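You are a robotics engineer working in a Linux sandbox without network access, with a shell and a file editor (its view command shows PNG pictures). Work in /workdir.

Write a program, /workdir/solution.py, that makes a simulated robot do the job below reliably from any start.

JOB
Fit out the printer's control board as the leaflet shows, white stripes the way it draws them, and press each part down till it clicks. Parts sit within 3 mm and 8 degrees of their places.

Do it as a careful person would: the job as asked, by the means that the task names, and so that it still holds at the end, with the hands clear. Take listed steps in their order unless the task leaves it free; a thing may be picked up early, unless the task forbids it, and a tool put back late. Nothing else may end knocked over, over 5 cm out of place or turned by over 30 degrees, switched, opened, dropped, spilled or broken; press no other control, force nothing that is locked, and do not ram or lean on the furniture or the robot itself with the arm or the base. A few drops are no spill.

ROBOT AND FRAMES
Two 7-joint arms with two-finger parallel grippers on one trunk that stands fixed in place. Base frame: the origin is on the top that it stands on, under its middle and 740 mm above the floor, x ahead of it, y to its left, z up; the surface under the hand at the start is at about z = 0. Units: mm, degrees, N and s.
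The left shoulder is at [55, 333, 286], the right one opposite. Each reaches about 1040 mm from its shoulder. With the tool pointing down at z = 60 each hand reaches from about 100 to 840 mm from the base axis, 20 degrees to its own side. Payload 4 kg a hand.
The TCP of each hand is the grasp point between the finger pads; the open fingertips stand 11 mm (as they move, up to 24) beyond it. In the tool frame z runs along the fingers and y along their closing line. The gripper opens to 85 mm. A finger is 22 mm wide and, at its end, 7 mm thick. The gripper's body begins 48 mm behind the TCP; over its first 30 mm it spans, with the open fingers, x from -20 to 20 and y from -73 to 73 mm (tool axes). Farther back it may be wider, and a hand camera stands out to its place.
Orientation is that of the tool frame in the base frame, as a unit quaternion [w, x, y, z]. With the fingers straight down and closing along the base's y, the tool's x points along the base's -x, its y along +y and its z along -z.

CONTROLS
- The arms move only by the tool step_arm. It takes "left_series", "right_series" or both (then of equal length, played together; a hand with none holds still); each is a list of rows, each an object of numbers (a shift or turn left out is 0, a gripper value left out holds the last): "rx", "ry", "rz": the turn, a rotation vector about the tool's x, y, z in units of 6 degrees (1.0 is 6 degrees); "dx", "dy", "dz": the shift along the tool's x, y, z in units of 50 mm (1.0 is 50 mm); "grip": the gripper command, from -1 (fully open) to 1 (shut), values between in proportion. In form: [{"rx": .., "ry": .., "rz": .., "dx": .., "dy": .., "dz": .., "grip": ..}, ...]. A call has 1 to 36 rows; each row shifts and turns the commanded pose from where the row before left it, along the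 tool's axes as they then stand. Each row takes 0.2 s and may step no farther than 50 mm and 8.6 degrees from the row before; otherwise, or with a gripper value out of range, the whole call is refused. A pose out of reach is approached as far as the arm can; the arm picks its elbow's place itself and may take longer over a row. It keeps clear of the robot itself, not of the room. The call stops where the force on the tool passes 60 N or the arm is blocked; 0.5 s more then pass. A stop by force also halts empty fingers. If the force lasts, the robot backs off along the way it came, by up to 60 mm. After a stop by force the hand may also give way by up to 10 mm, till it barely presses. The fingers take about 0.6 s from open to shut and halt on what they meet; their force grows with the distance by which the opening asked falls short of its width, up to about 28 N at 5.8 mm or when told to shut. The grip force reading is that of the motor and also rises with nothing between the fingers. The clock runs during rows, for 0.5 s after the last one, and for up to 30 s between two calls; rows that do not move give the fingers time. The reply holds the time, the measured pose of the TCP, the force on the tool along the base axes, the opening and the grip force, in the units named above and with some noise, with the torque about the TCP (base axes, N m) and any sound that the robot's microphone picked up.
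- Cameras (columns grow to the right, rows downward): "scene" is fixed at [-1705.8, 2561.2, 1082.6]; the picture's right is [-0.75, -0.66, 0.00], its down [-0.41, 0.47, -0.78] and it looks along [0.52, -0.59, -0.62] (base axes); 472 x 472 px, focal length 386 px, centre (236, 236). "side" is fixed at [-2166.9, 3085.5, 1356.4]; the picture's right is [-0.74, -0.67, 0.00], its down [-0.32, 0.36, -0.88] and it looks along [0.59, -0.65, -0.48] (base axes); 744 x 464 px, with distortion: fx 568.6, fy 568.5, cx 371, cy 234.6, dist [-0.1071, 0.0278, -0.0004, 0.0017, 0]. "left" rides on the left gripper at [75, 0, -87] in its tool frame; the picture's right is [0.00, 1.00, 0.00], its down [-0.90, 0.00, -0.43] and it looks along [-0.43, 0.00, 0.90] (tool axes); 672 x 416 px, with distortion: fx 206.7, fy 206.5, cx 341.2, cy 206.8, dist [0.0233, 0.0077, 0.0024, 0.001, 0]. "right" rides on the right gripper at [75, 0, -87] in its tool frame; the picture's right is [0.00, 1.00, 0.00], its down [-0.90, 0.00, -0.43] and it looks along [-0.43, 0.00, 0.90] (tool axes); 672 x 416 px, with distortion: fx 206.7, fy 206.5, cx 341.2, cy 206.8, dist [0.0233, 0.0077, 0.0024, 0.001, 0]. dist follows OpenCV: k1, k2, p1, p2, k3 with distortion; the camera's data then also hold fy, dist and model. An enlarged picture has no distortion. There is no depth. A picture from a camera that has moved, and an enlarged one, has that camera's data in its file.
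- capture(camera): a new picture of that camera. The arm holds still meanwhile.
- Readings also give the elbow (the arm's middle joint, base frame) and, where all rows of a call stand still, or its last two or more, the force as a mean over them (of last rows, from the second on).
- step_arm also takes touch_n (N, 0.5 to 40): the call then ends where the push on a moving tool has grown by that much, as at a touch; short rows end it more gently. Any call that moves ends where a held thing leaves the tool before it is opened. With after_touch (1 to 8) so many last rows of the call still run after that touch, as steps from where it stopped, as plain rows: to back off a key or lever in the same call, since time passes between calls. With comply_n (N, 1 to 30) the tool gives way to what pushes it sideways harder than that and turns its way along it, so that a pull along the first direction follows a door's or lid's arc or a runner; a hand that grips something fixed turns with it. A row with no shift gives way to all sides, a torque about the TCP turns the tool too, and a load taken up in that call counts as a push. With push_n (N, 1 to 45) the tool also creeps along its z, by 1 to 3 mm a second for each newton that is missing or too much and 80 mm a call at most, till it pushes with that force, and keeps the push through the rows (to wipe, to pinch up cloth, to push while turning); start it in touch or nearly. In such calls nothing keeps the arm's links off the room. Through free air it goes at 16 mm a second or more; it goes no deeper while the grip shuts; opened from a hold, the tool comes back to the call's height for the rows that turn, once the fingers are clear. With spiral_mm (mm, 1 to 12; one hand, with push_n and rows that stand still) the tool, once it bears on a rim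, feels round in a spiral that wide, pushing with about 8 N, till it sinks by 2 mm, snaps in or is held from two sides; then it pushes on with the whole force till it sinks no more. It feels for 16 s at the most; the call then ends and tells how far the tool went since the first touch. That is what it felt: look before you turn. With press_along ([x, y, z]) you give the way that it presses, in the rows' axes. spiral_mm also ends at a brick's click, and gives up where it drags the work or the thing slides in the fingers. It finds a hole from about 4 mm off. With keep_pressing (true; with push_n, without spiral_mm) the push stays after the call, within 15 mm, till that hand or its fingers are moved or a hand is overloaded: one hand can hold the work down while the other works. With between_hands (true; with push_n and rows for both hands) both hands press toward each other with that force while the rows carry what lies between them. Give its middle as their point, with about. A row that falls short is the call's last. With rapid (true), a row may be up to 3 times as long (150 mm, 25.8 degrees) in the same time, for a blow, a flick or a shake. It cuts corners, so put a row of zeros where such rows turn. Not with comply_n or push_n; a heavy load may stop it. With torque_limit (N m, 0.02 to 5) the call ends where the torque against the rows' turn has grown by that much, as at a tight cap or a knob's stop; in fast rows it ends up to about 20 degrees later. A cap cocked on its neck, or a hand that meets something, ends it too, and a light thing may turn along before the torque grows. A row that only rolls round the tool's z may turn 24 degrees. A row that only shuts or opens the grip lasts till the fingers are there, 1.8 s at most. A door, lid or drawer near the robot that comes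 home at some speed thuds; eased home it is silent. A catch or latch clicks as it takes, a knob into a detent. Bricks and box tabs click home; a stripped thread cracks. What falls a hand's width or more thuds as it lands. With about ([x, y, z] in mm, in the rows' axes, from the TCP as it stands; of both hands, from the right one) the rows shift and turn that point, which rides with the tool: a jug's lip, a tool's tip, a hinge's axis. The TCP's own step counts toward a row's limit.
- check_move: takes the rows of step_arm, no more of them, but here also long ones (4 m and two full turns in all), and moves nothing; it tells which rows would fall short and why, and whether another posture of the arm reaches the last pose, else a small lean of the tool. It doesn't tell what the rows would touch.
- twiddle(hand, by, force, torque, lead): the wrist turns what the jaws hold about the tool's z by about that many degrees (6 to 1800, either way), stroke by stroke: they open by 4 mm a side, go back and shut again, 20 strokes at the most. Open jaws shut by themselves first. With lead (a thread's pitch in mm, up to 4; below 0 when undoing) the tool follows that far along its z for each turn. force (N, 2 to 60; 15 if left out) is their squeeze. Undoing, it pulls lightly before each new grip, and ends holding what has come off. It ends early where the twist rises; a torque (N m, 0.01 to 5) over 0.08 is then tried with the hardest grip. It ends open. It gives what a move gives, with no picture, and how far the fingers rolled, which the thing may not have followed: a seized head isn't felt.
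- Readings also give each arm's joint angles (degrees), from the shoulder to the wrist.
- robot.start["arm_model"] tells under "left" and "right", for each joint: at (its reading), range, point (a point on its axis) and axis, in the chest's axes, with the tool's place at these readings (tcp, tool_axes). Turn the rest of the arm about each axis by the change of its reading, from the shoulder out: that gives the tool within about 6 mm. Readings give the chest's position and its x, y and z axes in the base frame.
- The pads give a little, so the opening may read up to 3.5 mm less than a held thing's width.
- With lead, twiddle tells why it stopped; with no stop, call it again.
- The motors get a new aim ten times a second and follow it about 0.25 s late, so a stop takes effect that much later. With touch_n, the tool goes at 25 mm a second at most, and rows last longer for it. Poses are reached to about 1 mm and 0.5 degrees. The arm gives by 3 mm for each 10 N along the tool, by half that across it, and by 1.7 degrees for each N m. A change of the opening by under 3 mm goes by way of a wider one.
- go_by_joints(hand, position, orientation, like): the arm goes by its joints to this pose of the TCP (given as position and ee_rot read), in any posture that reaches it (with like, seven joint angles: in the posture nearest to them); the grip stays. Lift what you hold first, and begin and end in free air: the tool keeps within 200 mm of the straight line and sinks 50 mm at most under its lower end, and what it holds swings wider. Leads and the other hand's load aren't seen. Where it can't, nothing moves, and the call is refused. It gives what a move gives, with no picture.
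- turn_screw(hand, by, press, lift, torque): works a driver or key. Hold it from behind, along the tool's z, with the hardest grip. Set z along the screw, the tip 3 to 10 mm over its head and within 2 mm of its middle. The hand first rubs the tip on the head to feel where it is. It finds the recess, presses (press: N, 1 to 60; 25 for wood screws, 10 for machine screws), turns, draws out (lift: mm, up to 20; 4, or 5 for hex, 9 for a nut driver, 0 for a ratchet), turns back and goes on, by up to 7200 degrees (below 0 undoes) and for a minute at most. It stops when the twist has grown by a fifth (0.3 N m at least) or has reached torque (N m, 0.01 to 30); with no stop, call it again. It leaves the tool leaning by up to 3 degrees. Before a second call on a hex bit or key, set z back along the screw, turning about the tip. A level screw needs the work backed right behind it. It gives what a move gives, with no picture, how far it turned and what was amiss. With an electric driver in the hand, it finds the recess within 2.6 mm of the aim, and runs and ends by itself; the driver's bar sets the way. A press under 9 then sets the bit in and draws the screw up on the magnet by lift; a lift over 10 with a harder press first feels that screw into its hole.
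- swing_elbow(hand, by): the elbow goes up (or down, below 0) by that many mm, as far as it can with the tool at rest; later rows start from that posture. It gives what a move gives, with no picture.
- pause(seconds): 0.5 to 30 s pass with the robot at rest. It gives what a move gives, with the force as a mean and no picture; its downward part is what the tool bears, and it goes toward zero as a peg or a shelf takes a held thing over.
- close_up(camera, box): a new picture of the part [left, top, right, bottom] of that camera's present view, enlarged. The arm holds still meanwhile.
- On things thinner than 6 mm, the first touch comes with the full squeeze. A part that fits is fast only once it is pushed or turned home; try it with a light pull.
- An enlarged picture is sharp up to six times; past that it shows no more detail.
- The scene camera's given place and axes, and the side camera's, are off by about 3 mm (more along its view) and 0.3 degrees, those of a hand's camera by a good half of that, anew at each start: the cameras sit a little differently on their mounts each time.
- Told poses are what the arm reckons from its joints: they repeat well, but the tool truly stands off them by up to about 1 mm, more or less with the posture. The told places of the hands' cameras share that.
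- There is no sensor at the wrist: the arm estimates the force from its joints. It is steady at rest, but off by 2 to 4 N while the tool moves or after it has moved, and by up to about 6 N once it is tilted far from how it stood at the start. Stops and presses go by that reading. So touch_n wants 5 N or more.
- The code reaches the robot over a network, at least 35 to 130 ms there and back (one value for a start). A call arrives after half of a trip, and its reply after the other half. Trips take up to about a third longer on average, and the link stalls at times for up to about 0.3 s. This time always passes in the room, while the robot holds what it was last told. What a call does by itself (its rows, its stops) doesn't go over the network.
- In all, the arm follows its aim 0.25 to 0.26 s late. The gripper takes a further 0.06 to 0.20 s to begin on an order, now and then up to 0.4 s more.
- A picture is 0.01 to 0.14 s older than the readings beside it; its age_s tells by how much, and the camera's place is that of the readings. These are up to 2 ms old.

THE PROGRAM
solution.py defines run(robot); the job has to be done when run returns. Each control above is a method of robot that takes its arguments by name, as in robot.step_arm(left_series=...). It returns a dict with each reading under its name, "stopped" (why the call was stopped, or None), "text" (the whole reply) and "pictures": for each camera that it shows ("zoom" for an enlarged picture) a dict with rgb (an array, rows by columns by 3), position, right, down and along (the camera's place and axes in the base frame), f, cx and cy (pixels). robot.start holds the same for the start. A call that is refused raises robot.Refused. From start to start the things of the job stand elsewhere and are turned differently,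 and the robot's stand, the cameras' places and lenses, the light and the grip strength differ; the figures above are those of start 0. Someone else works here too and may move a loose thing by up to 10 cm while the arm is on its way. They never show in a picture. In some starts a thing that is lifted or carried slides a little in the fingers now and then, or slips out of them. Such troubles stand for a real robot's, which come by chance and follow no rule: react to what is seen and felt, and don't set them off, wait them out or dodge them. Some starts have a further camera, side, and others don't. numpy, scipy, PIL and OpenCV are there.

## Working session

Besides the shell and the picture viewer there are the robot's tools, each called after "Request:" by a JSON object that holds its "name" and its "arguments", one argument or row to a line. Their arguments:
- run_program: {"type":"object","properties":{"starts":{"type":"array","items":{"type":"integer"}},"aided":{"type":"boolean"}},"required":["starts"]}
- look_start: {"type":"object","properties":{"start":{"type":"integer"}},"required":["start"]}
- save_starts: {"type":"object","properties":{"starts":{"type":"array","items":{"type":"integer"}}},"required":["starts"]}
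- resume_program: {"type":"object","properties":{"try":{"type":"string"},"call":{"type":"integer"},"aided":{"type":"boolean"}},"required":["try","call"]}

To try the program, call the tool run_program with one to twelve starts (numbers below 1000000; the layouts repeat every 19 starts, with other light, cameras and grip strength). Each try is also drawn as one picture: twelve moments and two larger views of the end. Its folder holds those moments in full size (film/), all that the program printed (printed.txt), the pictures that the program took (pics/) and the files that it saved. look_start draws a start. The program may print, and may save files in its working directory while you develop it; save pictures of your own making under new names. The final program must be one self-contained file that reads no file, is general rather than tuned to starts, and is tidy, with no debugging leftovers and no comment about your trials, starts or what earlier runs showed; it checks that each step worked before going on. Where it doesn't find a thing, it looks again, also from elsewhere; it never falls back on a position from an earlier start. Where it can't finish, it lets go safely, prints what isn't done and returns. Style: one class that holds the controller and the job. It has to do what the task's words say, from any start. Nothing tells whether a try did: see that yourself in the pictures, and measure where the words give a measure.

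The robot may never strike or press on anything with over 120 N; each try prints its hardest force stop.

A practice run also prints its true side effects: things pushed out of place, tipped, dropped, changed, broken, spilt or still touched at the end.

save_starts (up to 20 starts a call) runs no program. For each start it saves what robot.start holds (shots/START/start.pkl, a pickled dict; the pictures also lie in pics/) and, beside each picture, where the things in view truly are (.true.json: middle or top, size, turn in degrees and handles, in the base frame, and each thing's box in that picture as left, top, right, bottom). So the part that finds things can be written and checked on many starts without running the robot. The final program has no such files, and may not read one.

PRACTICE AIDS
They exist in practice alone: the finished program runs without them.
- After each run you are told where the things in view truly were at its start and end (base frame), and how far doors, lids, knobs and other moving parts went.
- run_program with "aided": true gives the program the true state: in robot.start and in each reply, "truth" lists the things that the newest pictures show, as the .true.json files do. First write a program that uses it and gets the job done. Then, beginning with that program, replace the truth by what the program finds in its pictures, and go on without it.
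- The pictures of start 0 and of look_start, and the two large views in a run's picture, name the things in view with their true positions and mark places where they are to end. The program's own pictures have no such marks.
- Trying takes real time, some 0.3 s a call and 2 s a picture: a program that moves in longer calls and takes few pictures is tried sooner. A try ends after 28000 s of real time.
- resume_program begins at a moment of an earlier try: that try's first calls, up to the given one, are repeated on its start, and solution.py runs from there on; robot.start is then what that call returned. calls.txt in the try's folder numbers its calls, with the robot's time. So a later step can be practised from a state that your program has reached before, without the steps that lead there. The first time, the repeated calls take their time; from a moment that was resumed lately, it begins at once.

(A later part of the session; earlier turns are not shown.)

Request:
{"name": "run_program", "arguments": {
  "starts": [32,33,34,35,36,37,41],
  "aided": true
}}

```text
start 32: the program ran to its end; ended at 72 s after 48 calls; force stops 0; side effects: none; picture: runs/011_start32/film.png
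truly, at the start (base frame, mm): control board middle [462.0, -63.0, 21.0], turned -91.0 degrees; green motor driver middle [320.0, 190.0, 11.0], turned 38.0 degrees; red motor driver middle [452.0, 146.0, 11.0], turned -20.0 degrees; orange motor driver middle [378.0, 356.0, 7.0], turned -45.0 degrees; processor module middle [227.0, -280.0, 7.0], turned -177.0 degrees; bed relay middle [218.0, -366.0, 10.0], turned 46.0 degrees; blue fuse middle [347.0, -77.0, 3.0], turned 7.0 degrees; red fuse middle [317.0, 78.0, 3.0], turned -57.0 degrees; green terminal plug middle [339.0, -145.0, 12.0], turned 169.0 degrees; purple heat sink middle [274.0, -76.0, 7.0], turned -95.0 degrees; green heat sink middle [426.0, 81.0, 7.0], turned 152.0 degrees; red heat sink middle [248.0, 109.0, 7.0], turned -22.0 degrees; orange heat sink middle [381.0, 71.0, 7.0], turned 93.0 degrees; fan bridge middle [578.0, 350.0, 24.0], turned -23.0 degrees; left module tray middle [391.0, 194.0, 7.0], turned -89.0 degrees; board leaflet middle [631.0, -67.0, 133.0], turned -91.0 degrees
truly, at the end (base frame, mm): control board middle [462.0, -63.0, 21.0], turned -91.0 degrees; green motor driver middle [320.0, 190.0, 11.0], turned 38.0 degrees; red motor driver middle [452.0, 146.0, 11.0], turned -20.0 degrees; orange motor driver middle [378.0, 356.0, 7.0], turned -45.0 degrees; bed relay middle [218.0, -366.0, 10.0], turned 46.0 degrees; blue fuse middle [347.0, -77.0, 3.0], turned 7.0 degrees; red fuse middle [317.0, 78.0, 3.0], turned -57.0 degrees; green terminal plug middle [339.0, -145.0, 12.0], turned 169.0 degrees; purple heat sink middle [274.0, -76.0, 7.0], turned -95.0 degrees; green heat sink middle [426.0, 81.0, 7.0], turned 152.0 degrees; red heat sink middle [248.0,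 109.0, 7.0], turned -22.0 degrees; orange heat sink middle [381.0, 71.0, 7.0], turned 93.0 degrees; fan bridge middle [578.0, 350.0, 24.0], turned -23.0 degrees; board leaflet middle [631.0, -67.0, 133.0], turned -91.0 degrees; left module tray middle [391.0, 194.0, 7.0], turned -89.0 degrees; right module tray middle [375.0, -334.0, 7.0], turned -94.0 degrees
real 67.66423988342285

start 33: the program ran to its end; ended at 76 s after 48 calls; force stops 0; side effects: none; picture: runs/011_start33/film.png
truly, at the start (base frame, mm): control board middle [458.0, 50.0, 21.0], turned -90.0 degrees; green motor driver middle [432.0, 502.0, 7.0], turned -1.0 degrees; orange motor driver middle [333.0, 25.0, 7.0], turned 142.0 degrees; blue fuse middle [392.0, -87.0, 3.0], turned 28.0 degrees; red fuse middle [314.0, -282.0, 12.0], turned 90.0 degrees; green terminal plug middle [416.0, -317.0, 12.0], turned 18.0 degrees; grey terminal plug middle [344.0, -208.0, 16.0], turned 148.0 degrees; purple heat sink middle [435.0, 209.0, 7.0], turned 72.0 degrees; red heat sink middle [442.0, 280.0, 11.0], turned -66.0 degrees; orange heat sink middle [371.0, 380.0, 11.0], turned -153.0 degrees; fan bridge middle [532.0, 401.0, 24.0], turned -115.0 degrees; left module tray middle [339.0, 316.0, 7.0], turned -90.0 degrees; board leaflet middle [626.0, 50.0, 133.0], turned -90.0 degrees; right module tray middle [368.0, -200.0, 7.0], turned -90.0 degrees; black plug middle [435.0, -380.0, 8.0], turned 0.0 degrees; yellow plug middle [387.0, -378.0, 8.0], turned 0.0 degrees
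truly, at the end (base frame, mm): control board middle [458.0, 50.0, 21.0], turned -90.0 degrees; green motor driver middle [432.0, 502.0, 7.0], turned -1.0 degrees; orange motor driver middle [333.0, 25.0, 7.0], turned 142.0 degrees; blue fuse middle [392.0, -87.0, 3.0], turned 28.0 degrees; red fuse middle [314.0, -282.0, 12.0], turned 90.0 degrees; green terminal plug middle [416.0, -317.0, 12.0], turned 18.0 degrees; grey terminal plug middle [344.0, -208.0, 16.0], turned 148.0 degrees; purple heat sink middle [435.0, 209.0, 7.0], turned 72.0 degrees; red heat sink middle [442.0, 280.0, 11.0], turned -66.0 degrees; orange heat sink middle [371.0, 380.0, 11.0], turned -153.0 degrees; fan bridge middle [532.0, 401.0, 24.0], turned -115.0 degrees; board leaflet middle [626.0, 50.0, 133.0], turned -90.0 degrees; right module tray middle [368.0, -200.0, 7.0], turned -90.0 degrees; left module tray middle [339.0, 316.0, 7.0], turned -90.0 degrees
real 70.32875180244446

start 34: the program ran to its end; ended at 67 s after 45 calls; force stops 0; side effects: none; picture: runs/011_start34/film.png
truly, at the start (base frame, mm): control board middle [400.0, 244.0, 21.0], turned 58.0 degrees; purple motor driver middle [417.0, 419.0, 13.0], turned 36.0 degrees; green motor driver middle [238.0, 337.0, 7.0], turned -61.0 degrees; red motor driver middle [372.0, 610.0, 7.0], turned 66.0 degrees; orange motor driver middle [381.0, 693.0, 7.0], turned -11.0 degrees; processor module middle [306.0, 19.0, 13.0], turned -26.0 degrees; bed relay middle [193.0, 168.0, 12.0], turned 3.0 degrees; blue fuse middle [209.0, 261.0, 3.0], turned 165.0 degrees; red fuse middle [393.0, -26.0, 11.0], turned 35.0 degrees; green terminal plug middle [195.0, -56.0, 12.0], turned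 145.0 degrees; grey terminal plug middle [330.0, 62.0, 12.0], turned -22.0 degrees; purple heat sink middle [176.0, 354.0, 7.0], turned -55.0 degrees; green heat sink middle [352.0, 560.0, 11.0], turned 102.0 degrees; red heat sink middle [426.0, 651.0, 7.0], turned 146.0 degrees; orange heat sink middle [172.0, 400.0, 7.0], turned 105.0 degrees; fan bridge middle [620.0, 605.0, 24.0], turned 66.0 degrees
truly, at the end (base frame, mm): control board middle [400.0, 244.0, 21.0], turned 58.0 degrees; purple motor driver middle [417.0, 419.0, 13.0], turned 36.0 degrees; green motor driver middle [238.0, 337.0, 7.0], turned -61.0 degrees; red motor driver middle [372.0, 610.0, 7.0], turned 66.0 degrees; orange motor driver middle [381.0, 693.0, 7.0], turned -11.0 degrees; processor module middle [306.0, 19.0, 13.0], turned -26.0 degrees; bed relay middle [193.0, 168.0, 12.0], turned 3.0 degrees; blue fuse middle [209.0, 261.0, 3.0], turned 165.0 degrees; red fuse middle [393.0, -26.0, 11.0], turned 35.0 degrees; green terminal plug middle [195.0, -56.0, 12.0], turned 145.0 degrees; grey terminal plug middle [330.0, 62.0, 12.0], turned -22.0 degrees; purple heat sink middle [176.0, 354.0, 7.0], turned -55.0 degrees; green heat sink middle [352.0, 560.0, 11.0], turned 102.0 degrees; red heat sink middle [426.0, 651.0, 7.0], turned 146.0 degrees; orange heat sink middle [172.0, 400.0, 7.0], turned 105.0 degrees; fan bridge middle [620.0, 605.0, 24.0], turned 66.0 degrees
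real 62.63143038749695

start 35: the program ran to its end; ended at 68 s after 48 calls; force stops 0; side effects: none; picture: runs/011_start35/film.png
truly, at the start (base frame, mm): control board middle [271.0, 107.0, 21.0], turned -143.0 degrees; purple motor driver middle [330.0, 474.0, 7.0], turned 29.0 degrees; orange motor driver middle [274.0, 294.0, 11.0], turned 47.0 degrees; processor module middle [176.0, -41.0, 7.0], turned 97.0 degrees; bed relay middle [253.0, -133.0, 15.0], turned -168.0 degrees; blue fuse middle [338.0, -46.0, 3.0], turned -20.0 degrees; red fuse middle [354.0, -255.0, 9.0], turned -86.0 degrees; green terminal plug middle [441.0, -6.0, 12.0], turned -138.0 degrees; grey terminal plug middle [464.0, -111.0, 8.0], turned -88.0 degrees; purple heat sink middle [572.0, 447.0, 7.0], turned 39.0 degrees; green heat sink middle [289.0, 401.0, 11.0], turned -41.0 degrees; orange heat sink middle [217.0, 352.0, 11.0], turned 29.0 degrees; fan bridge middle [486.0, 418.0, 24.0], turned -79.0 degrees; board leaflet middle [581.0, 82.0, 133.0], turned -91.0 degrees; right module tray middle [333.0, -184.0, 7.0], turned -86.0 degrees; left module tray middle [318.0, 350.0, 7.0], turned -90.0 degrees
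truly, at the end (base frame, mm): control board middle [271.0, 107.0, 21.0], turned -143.0 degrees; purple motor driver middle [330.0, 474.0, 7.0], turned 29.0 degrees; orange motor driver middle [274.0, 294.0, 11.0], turned 47.0 degrees; blue fuse middle [338.0, -46.0, 3.0], turned -20.0 degrees; red fuse middle [354.0, -255.0, 9.0], turned -86.0 degrees; green terminal plug middle [441.0, -6.0, 12.0], turned -138.0 degrees; grey terminal plug middle [464.0, -111.0, 8.0], turned -88.0 degrees; purple heat sink middle [572.0, 447.0, 7.0], turned 39.0 degrees; green heat sink middle [289.0, 401.0, 11.0], turned -41.0 degrees; orange heat sink middle [217.0, 352.0, 11.0], turned 29.0 degrees; fan bridge middle [486.0, 418.0, 24.0], turned -79.0 degrees; board leaflet middle [581.0, 82.0, 133.0], turned -91.0 degrees; right module tray middle [333.0, -184.0, 7.0], turned -86.0 degrees; left module tray middle [318.0, 350.0, 7.0], turned -90.0 degrees
real 63.968533992767334

start 36: the program ran to its end; ended at 70 s after 45 calls; force stops 0; side effects: none; picture: runs/011_start36/film.png
truly, at the start (base frame, mm): control board middle [458.0, -100.0, 21.0], turned -90.0 degrees; purple motor driver middle [253.0, -185.0, 7.0], turned -86.0 degrees; green motor driver middle [440.0, 18.0, 7.0], turned -170.0 degrees; red motor driver middle [368.0, 286.0, 7.0], turned -4.0 degrees; orange motor driver middle [273.0, 97.0, 11.0], turned -114.0 degrees; processor module middle [310.0, -488.0, 7.0], turned -39.0 degrees; bed relay middle [432.0, -298.0, 16.0], turned -68.0 degrees; blue fuse middle [180.0, -384.0, 3.0], turned -40.0 degrees; red fuse middle [421.0, -378.0, 7.0], turned 117.0 degrees; green terminal plug middle [416.0, -237.0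, 12.0], turned -13.0 degrees; grey terminal plug middle [469.0, -287.0, 16.0], turned 157.0 degrees; purple heat sink middle [235.0, 242.0, 7.0], turned -107.0 degrees; green heat sink middle [528.0, 136.0, 7.0], turned 6.0 degrees; red heat sink middle [208.0, -149.0, 7.0], turned -97.0 degrees; orange heat sink middle [330.0, -78.0, 7.0], turned -119.0 degrees; fan bridge middle [617.0, 276.0, 24.0], turned -83.0 degrees
truly, at the end (base frame, mm): control board middle [458.0, -100.0, 21.0], turned -90.0 degrees; purple motor driver middle [253.0, -185.0, 7.0], turned -86.0 degrees; green motor driver middle [440.0, 18.0, 7.0], turned -170.0 degrees; red motor driver middle [368.0, 286.0, 7.0], turned -4.0 degrees; orange motor driver middle [273.0, 97.0, 11.0], turned -114.0 degrees; processor module middle [310.0, -488.0, 7.0], turned -39.0 degrees; bed relay middle [432.0, -298.0, 16.0], turned -68.0 degrees; blue fuse middle [180.0, -384.0, 3.0], turned -40.0 degrees; red fuse middle [421.0, -378.0, 7.0], turned 117.0 degrees; green terminal plug middle [416.0, -237.0, 12.0], turned -13.0 degrees; grey terminal plug middle [469.0, -287.0, 16.0], turned 157.0 degrees; purple heat sink middle [235.0, 242.0, 7.0], turned -107.0 degrees; green heat sink middle [528.0, 136.0, 7.0], turned 6.0 degrees; red heat sink middle [208.0, -149.0, 7.0], turned -97.0 degrees; orange heat sink middle [330.0, -78.0, 7.0], turned -119.0 degrees; fan bridge middle [617.0, 276.0, 24.0], turned -83.0 degrees
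real 63.697805404663086

start 37: the program ran to its end; ended at 68 s after 45 calls; force stops 0; side effects: none; picture: runs/011_start37/film.png
truly, at the start (base frame, mm): control board middle [458.0, 150.0, 21.0], turned -90.0 degrees; purple motor driver middle [282.0, 248.0, 7.0], turned 147.0 degrees; green motor driver middle [351.0, 268.0, 7.0], turned 173.0 degrees; red motor driver middle [490.0, 352.0, 7.0], turned 24.0 degrees; orange motor driver middle [166.0, 259.0, 7.0], turned 162.0 degrees; processor module middle [386.0, -156.0, 11.0], turned -88.0 degrees; bed relay middle [420.0, 18.0, 12.0], turned 78.0 degrees; blue fuse middle [314.0, 129.0, 3.0], turned -127.0 degrees; red fuse middle [357.0, 27.0, 3.0], turned 11.0 degrees; green terminal plug middle [296.0, 74.0, 12.0], turned -25.0 degrees; grey terminal plug middle [448.0, -117.0, 16.0], turned 27.0 degrees; purple heat sink middle [518.0, 403.0, 7.0], turned -116.0 degrees; green heat sink middle [287.0, 209.0, 7.0], turned 180.0 degrees; red heat sink middle [339.0, 188.0, 7.0], turned 126.0 degrees; orange heat sink middle [195.0, 155.0, 7.0], turned 10.0 degrees; fan bridge middle [608.0, 578.0, 24.0], turned 21.0 degrees
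truly, at the end (base frame, mm): control board middle [458.0, 150.0, 21.0], turned -90.0 degrees; purple motor driver middle [282.0, 248.0, 7.0], turned 147.0 degrees; green motor driver middle [351.0, 268.0, 7.0], turned 173.0 degrees; red motor driver middle [490.0, 352.0, 7.0], turned 24.0 degrees; orange motor driver middle [166.0, 259.0, 7.0], turned 162.0 degrees; processor module middle [386.0, -156.0, 11.0], turned -88.0 degrees; bed relay middle [420.0, 18.0, 12.0], turned 78.0 degrees; blue fuse middle [314.0, 129.0, 3.0], turned -127.0 degrees; red fuse middle [357.0, 27.0, 3.0], turned 11.0 degrees; green terminal plug middle [296.0, 74.0, 12.0], turned -25.0 degrees; grey terminal plug middle [448.0, -117.0, 16.0], turned 27.0 degrees; purple heat sink middle [518.0, 403.0, 7.0], turned -116.0 degrees; green heat sink middle [287.0, 209.0, 7.0], turned 180.0 degrees; red heat sink middle [339.0, 188.0, 7.0], turned 126.0 degrees; orange heat sink middle [195.0, 155.0, 7.0], turned 10.0 degrees; fan bridge middle [608.0, 578.0, 24.0], turned 21.0 degrees
real 62.65447640419006

start 41: the program ran to its end; ended at 77 s after 48 calls; force stops 0; side effects: none; picture: runs/011_start41/film.png
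truly, at the start (base frame, mm): control board middle [189.0, -31.0, 21.0], turned 93.0 degrees; purple motor driver middle [327.0, 59.0, 7.0], turned -173.0 degrees; green motor driver middle [388.0, 205.0, 11.0], turned 123.0 degrees; red motor driver middle [253.0, 302.0, 11.0], turned -143.0 degrees; orange motor driver middle [429.0, -52.0, 7.0], turned -151.0 degrees; processor module middle [359.0, -178.0, 15.0], turned 175.0 degrees; bed relay middle [306.0, -372.0, 12.0], turned -15.0 degrees; green terminal plug middle [393.0, -305.0, 16.0], turned -41.0 degrees; purple heat sink middle [331.0, 361.0, 7.0], turned 121.0 degrees; green heat sink middle [418.0, 66.0, 7.0], turned -71.0 degrees; red heat sink middle [399.0, 297.0, 11.0], turned -174.0 degrees; orange heat sink middle [268.0, 430.0, 7.0], turned -151.0 degrees; fan bridge middle [314.0, 118.0, 24.0], turned -4.0 degrees; board leaflet middle [579.0, -12.0, 133.0], turned -89.0 degrees; right module tray middle [316.0, -241.0, 7.0], turned -93.0 degrees; black plug middle [385.0, -430.0, 8.0], turned 0.0 degrees
truly, at the end (base frame, mm): control board middle [189.0, -31.0, 21.0], turned 93.0 degrees; purple motor driver middle [327.0, 59.0, 7.0], turned -173.0 degrees; green motor driver middle [388.0, 205.0, 11.0], turned 123.0 degrees; red motor driver middle [253.0, 302.0, 11.0], turned -143.0 degrees; orange motor driver middle [429.0, -52.0, 7.0], turned -151.0 degrees; processor module middle [359.0, -178.0, 15.0], turned 175.0 degrees; bed relay middle [306.0, -372.0, 12.0], turned -15.0 degrees; green terminal plug middle [393.0, -305.0, 16.0], turned -41.0 degrees; purple heat sink middle [331.0, 361.0, 7.0], turned 121.0 degrees; green heat sink middle [418.0, 66.0, 7.0], turned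 -71.0 degrees; red heat sink middle [399.0, 297.0, 11.0], turned -174.0 degrees; orange heat sink middle [268.0, 430.0, 7.0], turned -151.0 degrees; fan bridge middle [314.0, 118.0, 24.0], turned -4.0 degrees; board leaflet middle [579.0, -12.0, 133.0], turned -89.0 degrees; right module tray middle [316.0, -241.0, 7.0], turned -93.0 degrees; left module tray middle [318.0, 250.0, 7.0], turned -90.0 degrees
real 68.29514169692993
```

```bash
cd /workdir; ls -d runs/*/survey.pkl | tr '\n' ' '; grep -l FAIL runs/*/printed.txt
```

```text
runs/009_start22/survey.pkl runs/010_start19/survey.pkl runs/010_start20/survey.pkl runs/010_start21/survey.pkl runs/010_start23/survey.pkl runs/010_start24/survey.pkl runs/010_start25/survey.pkl runs/010_start26/survey.pkl runs/010_start27/survey.pkl runs/010_start28/survey.pkl runs/010_start29/survey.pkl runs/010_start30/survey.pkl runs/010_start31/survey.pkl runs/011_start32/survey.pkl runs/011_start33/survey.pkl runs/011_start34/survey.pkl runs/011_start35/survey.pkl runs/011_start36/survey.pkl runs/011_start37/survey.pkl runs/011_start41/survey.pkl 
```

```bash
cd /workdir && ls -la . src dev && wc -l src/*.py
```

```text
.:
total 104
drwxr-xr-x  9 agent agent  4096 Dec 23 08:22 .
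drwxr-xr-x 22 root  root   4096 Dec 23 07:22 ..
drwxr-xr-x  2 agent agent  4096 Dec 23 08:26 __pycache__
drwxr-xr-x  2 agent agent  4096 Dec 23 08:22 dev
drwxr-xr-x  2 agent agent  4096 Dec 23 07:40 pics
drwxr-xr-x 29 agent agent  4096 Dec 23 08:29 runs
drwxr-xr-x 21 agent agent  4096 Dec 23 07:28 shots
-rw-r--r--  1 agent agent 38172 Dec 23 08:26 solution.py
drwxr-xr-x  2 agent agent  4096 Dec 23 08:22 src
drwxr-xr-x  3 agent agent  4096 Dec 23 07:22 start0
-rw-r--r--  1 agent agent   574 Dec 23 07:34 tab.py
-rw-r--r--  1 agent agent 18152 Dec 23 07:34 tab.txt

dev:
total 64
drwxr-xr-x 2 agent agent 4096 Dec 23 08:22 .
drwxr-xr-x 9 agent agent 4096 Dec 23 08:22 ..
-rwxr-xr-x 1 agent agent  173 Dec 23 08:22 build.sh
-rw-r--r-- 1 agent agent 2707 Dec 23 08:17 dims.py
-rw-r--r-- 1 agent agent 2841 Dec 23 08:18 dims2.py
-rw-r--r-- 1 agent agent 1515 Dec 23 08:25 dv.py
-rw-r--r-- 1 agent agent  767 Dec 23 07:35 ex1.py
-rw-r--r-- 1 agent agent  671 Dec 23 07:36 ex2.py
-rw-r--r-- 1 agent agent 1392 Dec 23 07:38 ex3.py
-rw-r--r-- 1 agent agent 1884 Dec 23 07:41 ex4.py
-rw-r--r-- 1 agent agent 1823 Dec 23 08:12 ex5.py
-rw-r--r-- 1 agent agent 2039 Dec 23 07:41 kin0.py
-rw-r--r-- 1 agent agent 2608 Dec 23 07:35 lib0.py
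-rw-r--r-- 1 agent agent  695 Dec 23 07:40 mont.py
-rw-r--r-- 1 agent agent  824 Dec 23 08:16 rect.py
-rw-r--r-- 1 agent agent 1595 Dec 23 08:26 t_survey.py

src:
total 52
drwxr-xr-x 2 agent agent  4096 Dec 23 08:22 .
drwxr-xr-x 9 agent agent  4096 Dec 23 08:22 ..
-rw-r--r-- 1 agent agent  3039 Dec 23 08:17 a_geom.py
-rw-r--r-- 1 agent agent  4375 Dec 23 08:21 b_models.py
-rw-r--r-- 1 agent agent  9245 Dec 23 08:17 c_fit.py
-rw-r--r-- 1 agent agent  7811 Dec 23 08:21 d_arm.py
-rw-r--r-- 1 agent agent 12107 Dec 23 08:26 m_motion.py
   92 src/a_geom.py
   77 src/b_models.py
  185 src/c_fit.py
  143 src/d_arm.py
  223 src/m_motion.py
  720 total
```

```bash
cd /workdir && cat src/a_geom.py src/b_models.py
```

```text
import itertools
import math
from types import SimpleNamespace as Record

import cv2
import numpy as np
from scipy import ndimage
from scipy.spatial.transform import Rotation

# ------------------------------------------------------------------ geometry
# A pose is a 4 x 4 matrix. Lengths are in mm and angles in degrees.

X, Y, Z = np.eye(3)
CORNERS = np.array(list(itertools.product((0, 1), repeat=3)), bool)


def unit(v):
    v = np.asarray(v, float)
    return v / (np.linalg.norm(v, axis=-1, keepdims=True) + 1e-12)


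def turn(axis, degrees):
    return Rotation.from_rotvec(unit(axis) * math.radians(degrees)).as_matrix()


def pose(position=(0, 0, 0), rotation=None):
    result = np.eye(4)
    result[:3, 3] = position
    if rotation is not None:
        result[:3, :3] = rotation
    return result


def inverse(frame):
    return pose(-frame[:3, :3].T @ frame[:3, 3], frame[:3, :3].T)


def carry(frame, points):
    return np.asarray(points, float) @ frame[:3, :3].T + frame[:3, 3]


def shifted(frame, by):
    return pose(frame[:3, 3] + by, frame[:3, :3])


def turn_between(a, b):
    """Rotation vector, in base axes, that turns pose a to pose b."""
    return Rotation.from_matrix(b[:3, :3] @ a[:3, :3].T).as_rotvec(degrees=True)


def apart(a, b):
    """Distance and angle between two poses."""
    return np.linalg.norm(b[:3, 3] - a[:3, 3]), np.linalg.norm(turn_between(a, b))


def angle(a, b):
    return math.degrees(math.acos(np.clip(unit(a) @ unit(b), -1, 1)))


def aligning(a, b):
    """The shortest rotation that takes direction a to direction b."""
    axis = np.cross(a, b)
    if np.linalg.norm(axis) < 1e-9:
        axis = np.cross(a, (0.6, 0.0, 0.8))
    return turn(axis, angle(a, b))


def box(paint, width, depth, bottom, top, x=0.0, y=0.0, radius=0.0):
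    """A box of a model; a radius below 0 marks one whose edges are not to be measured."""
    return paint, (x - width / 2, y - depth / 2, bottom), (x + width / 2, y + depth / 2, top), radius


def model(boxes):
    paints, low, high, radii = zip(*boxes)
    low, high = np.array(low, float), np.array(high, float)
    return Record(paints=paints, low=low, high=high, radii=np.array(radii, float), boxes=list(boxes),
                  corners=np.where(CORNERS[None], high[:, None], low[:, None]).reshape(-1, 3),
                  middle=(low.min(0) + high.max(0)) / 2, size=high.max(0) - low.min(0))


def cast(shape, origin, rays):
    """Where rays first meet a model: distance (inf for a miss), box and face."""
    reciprocal = 1 / np.where(np.abs(rays) < 1e-9, 1e-9, rays)[:, None]
    origin = np.asarray(origin, float).reshape(-1, 1, 3)
    a, b = (shape.low - origin) * reciprocal, (shape.high - origin) * reciprocal
    enter, leave = np.minimum(a, b), np.maximum(a, b).min(2)
    distance = enter.max(2)
    distance[(distance > leave) | (leave < 0)] = np.inf
    which, each = distance.argmin(1), np.arange(len(rays))
    axis = enter[each, which].argmax(1)
    return distance[each, which], which, 2 * axis + (rays[each, axis] < 0)


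# ------------------------------------------------------------------ the things of the job
# A part's frame has its origin in the middle of the face that it sits on, z up, and is turned like
# the board's frame when the part is fitted: x to the right and y to the back, as on the leaflet.

PCB_TOP, SOCKET_TOP, PIN_LENGTH = 22.6, 31.6, 6.0


def module(width, length, pins, pitch, row):
    """What motor drivers and the processor share: header, circuit board, stripe and pins."""
    return [box('black', width, length, 0, 4.4), box('own', width, length, 4.4, 6),
            box('white', width - 0.1, 4.35, 6, 6.1, y=length / 2 - 2.2)] + [
        box('brass', 1, 1.7, -PIN_LENGTH, 0, x, (k - (pins - 1) / 2) * pitch, radius=-1)
        for x in (-row, row) for k in range(pins)]


def blades(width, places):
    return [box('brass', 1, width, -PIN_LENGTH + 0.7, 0, x, y) for x, y in places] + [
        box('brass', 0.6, width - 1, -PIN_LENGTH, -PIN_LENGTH + 0.7, x, y, radius=-1) for x, y in places]


def kind(looks, body, extras=(), turns=1):
    """looks: what a camera sees; body: where fingers may hold it; turns: its symmetry about z."""
    return Record(looks=model(looks), body=model([body]), solid=model([body, *extras]),
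                  turns=[pose(rotation=turn(Z, 360 * k / turns)) for k in range(turns)])


FINS = (-5.55, -1.85, 1.85, 5.55)
BRIDGE_LEGS = [box('own', 14, 35, 0, 33, x) for x in (-72, 72)]
KINDS = {
    'motor driver': kind(
        module(19, 25, 8, 2.75, 6.35) + [box('black', 8, 8, 6, 6.6, y=-2), box('black', 6.8, 6.8, 6.6, 8, y=-2, radius=-1)],
        box('', 19, 25, 0, 6), [box('', 8, 8, 6, 8, y=-2), box('', 13.7, 21, -PIN_LENGTH, 0)]),
    'heat sink': kind(
        [box('own', 13, 13, 0, 4)] + [box('own', 1.9, 1.9, 4, 13, x, y) for x in FINS for y in FINS],
        box('', 13, 13, 0, 13), turns=4),
    'processor module': kind(
        module(22, 42, 14, 2.75, 7.7) + [box('own', 14, 17, 6, 8.3, y=-0.5), box('steel', 14, 17, 8.3, 8.6, y=-0.5)],
        box('', 22, 42, 0, 6), [box('', 14, 17, 6, 8.6, y=-0.5), box('', 16.4, 38, -PIN_LENGTH, 0)]),
    'relay': kind(
        [box('own', 19, 22, 0, 18, radius=0.7)] + blades(5.2, [(x, y) for x in (-5, 5) for y in (-4.4, 4.4)]),
        box('', 19, 22, 0, 18), [box('', 11, 14, -PIN_LENGTH, 0)], turns=2),
    'fuse': kind(
        [box('own', 5.3, 19, 0, 12.5, radius=0.6), box('print', 5.4, 9, 3, 9.5, radius=-1)]
        + blades(5.5, [(0, -4.55), (0, 4.55)]),
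        box('', 5.3, 19, 0, 12.5), [box('', 1, 14.6, -PIN_LENGTH, 0)], turns=2),
    'terminal plug': kind(
        [box('own', 16, 16, 0, 17, radius=0.7), box('white', 14.2, 3.3, 17, 17.2, y=-5.7)]
        + [box('black', 4.7, 0.2, 5, 11.1, x, -8) for x in (-3.8, 3.8)]
        + [box('steel', 4.2, 4.2, 17, 17.2, x, 1, radius=-1) for x in (-3.8, 3.8)]
        + blades(6, [(-3.75, 0), (3.75, 0)]),
        box('', 16, 16, 0, 17), [box('', 8.5, 6, -PIN_LENGTH, 0)]),
    'fan bridge': kind(
        [box('own', 162, 44, 33, 37), box('black', 40, 40, 37, 47)] + BRIDGE_LEGS,
        box('', 162, 44, 33, 37), [box('', 40, 40, 37, 47)] + BRIDGE_LEGS, turns=2),
}

DRIVER_PLACES = {'purple': -48, 'green': -16, 'red': 16, 'orange': 48}

# The leaflet's steps in their order: colour, kind and seat on the board of each part.
STEPS = [
    [(colour, 'motor driver', (x, 30, SOCKET_TOP)) for colour, x in DRIVER_PLACES.items()],
    [(colour, 'heat sink', (x, 28, SOCKET_TOP + 6)) for colour, x in DRIVER_PLACES.items()],
    [('blue', 'processor module', (0, -27, SOCKET_TOP))],
    [('yellow', 'relay', (36, -27, SOCKET_TOP))],
    [('blue', 'fuse', (-34, -27, SOCKET_TOP)), ('red', 'fuse', (-62, -27, SOCKET_TOP))],
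    [('grey', 'terminal plug', (70, -9, SOCKET_TOP)), ('green', 'terminal plug', (70, -42, SOCKET_TOP))],
    [('pale', 'fan bridge', (0, 30, PCB_TOP))],
]

SOCKETS = [box('black', width, depth, PCB_TOP, SOCKET_TOP, x, y) for width, depth, x, y in (
    *((19, 25, x, 30) for x in DRIVER_PLACES.values()), (7, 20, -62, -27), (7, 20, -34, -27),
    (22, 42, 0, -27), (19, 22, 36, -27), (16, 16, 70, -9), (16, 16, 70, -42))]
BOARD = model([box('steel', 200, 144, 0, 13, radius=-1), box('green', 176, 120, PCB_TOP - 1.6, PCB_TOP), *SOCKETS,
               box('black', 8, 8, PCB_TOP, 33, -76, -5, radius=-1),
               *(box('brass', 6, 6, PCB_TOP, 41, x, 30, radius=-1) for x in (-73, 73))])
```

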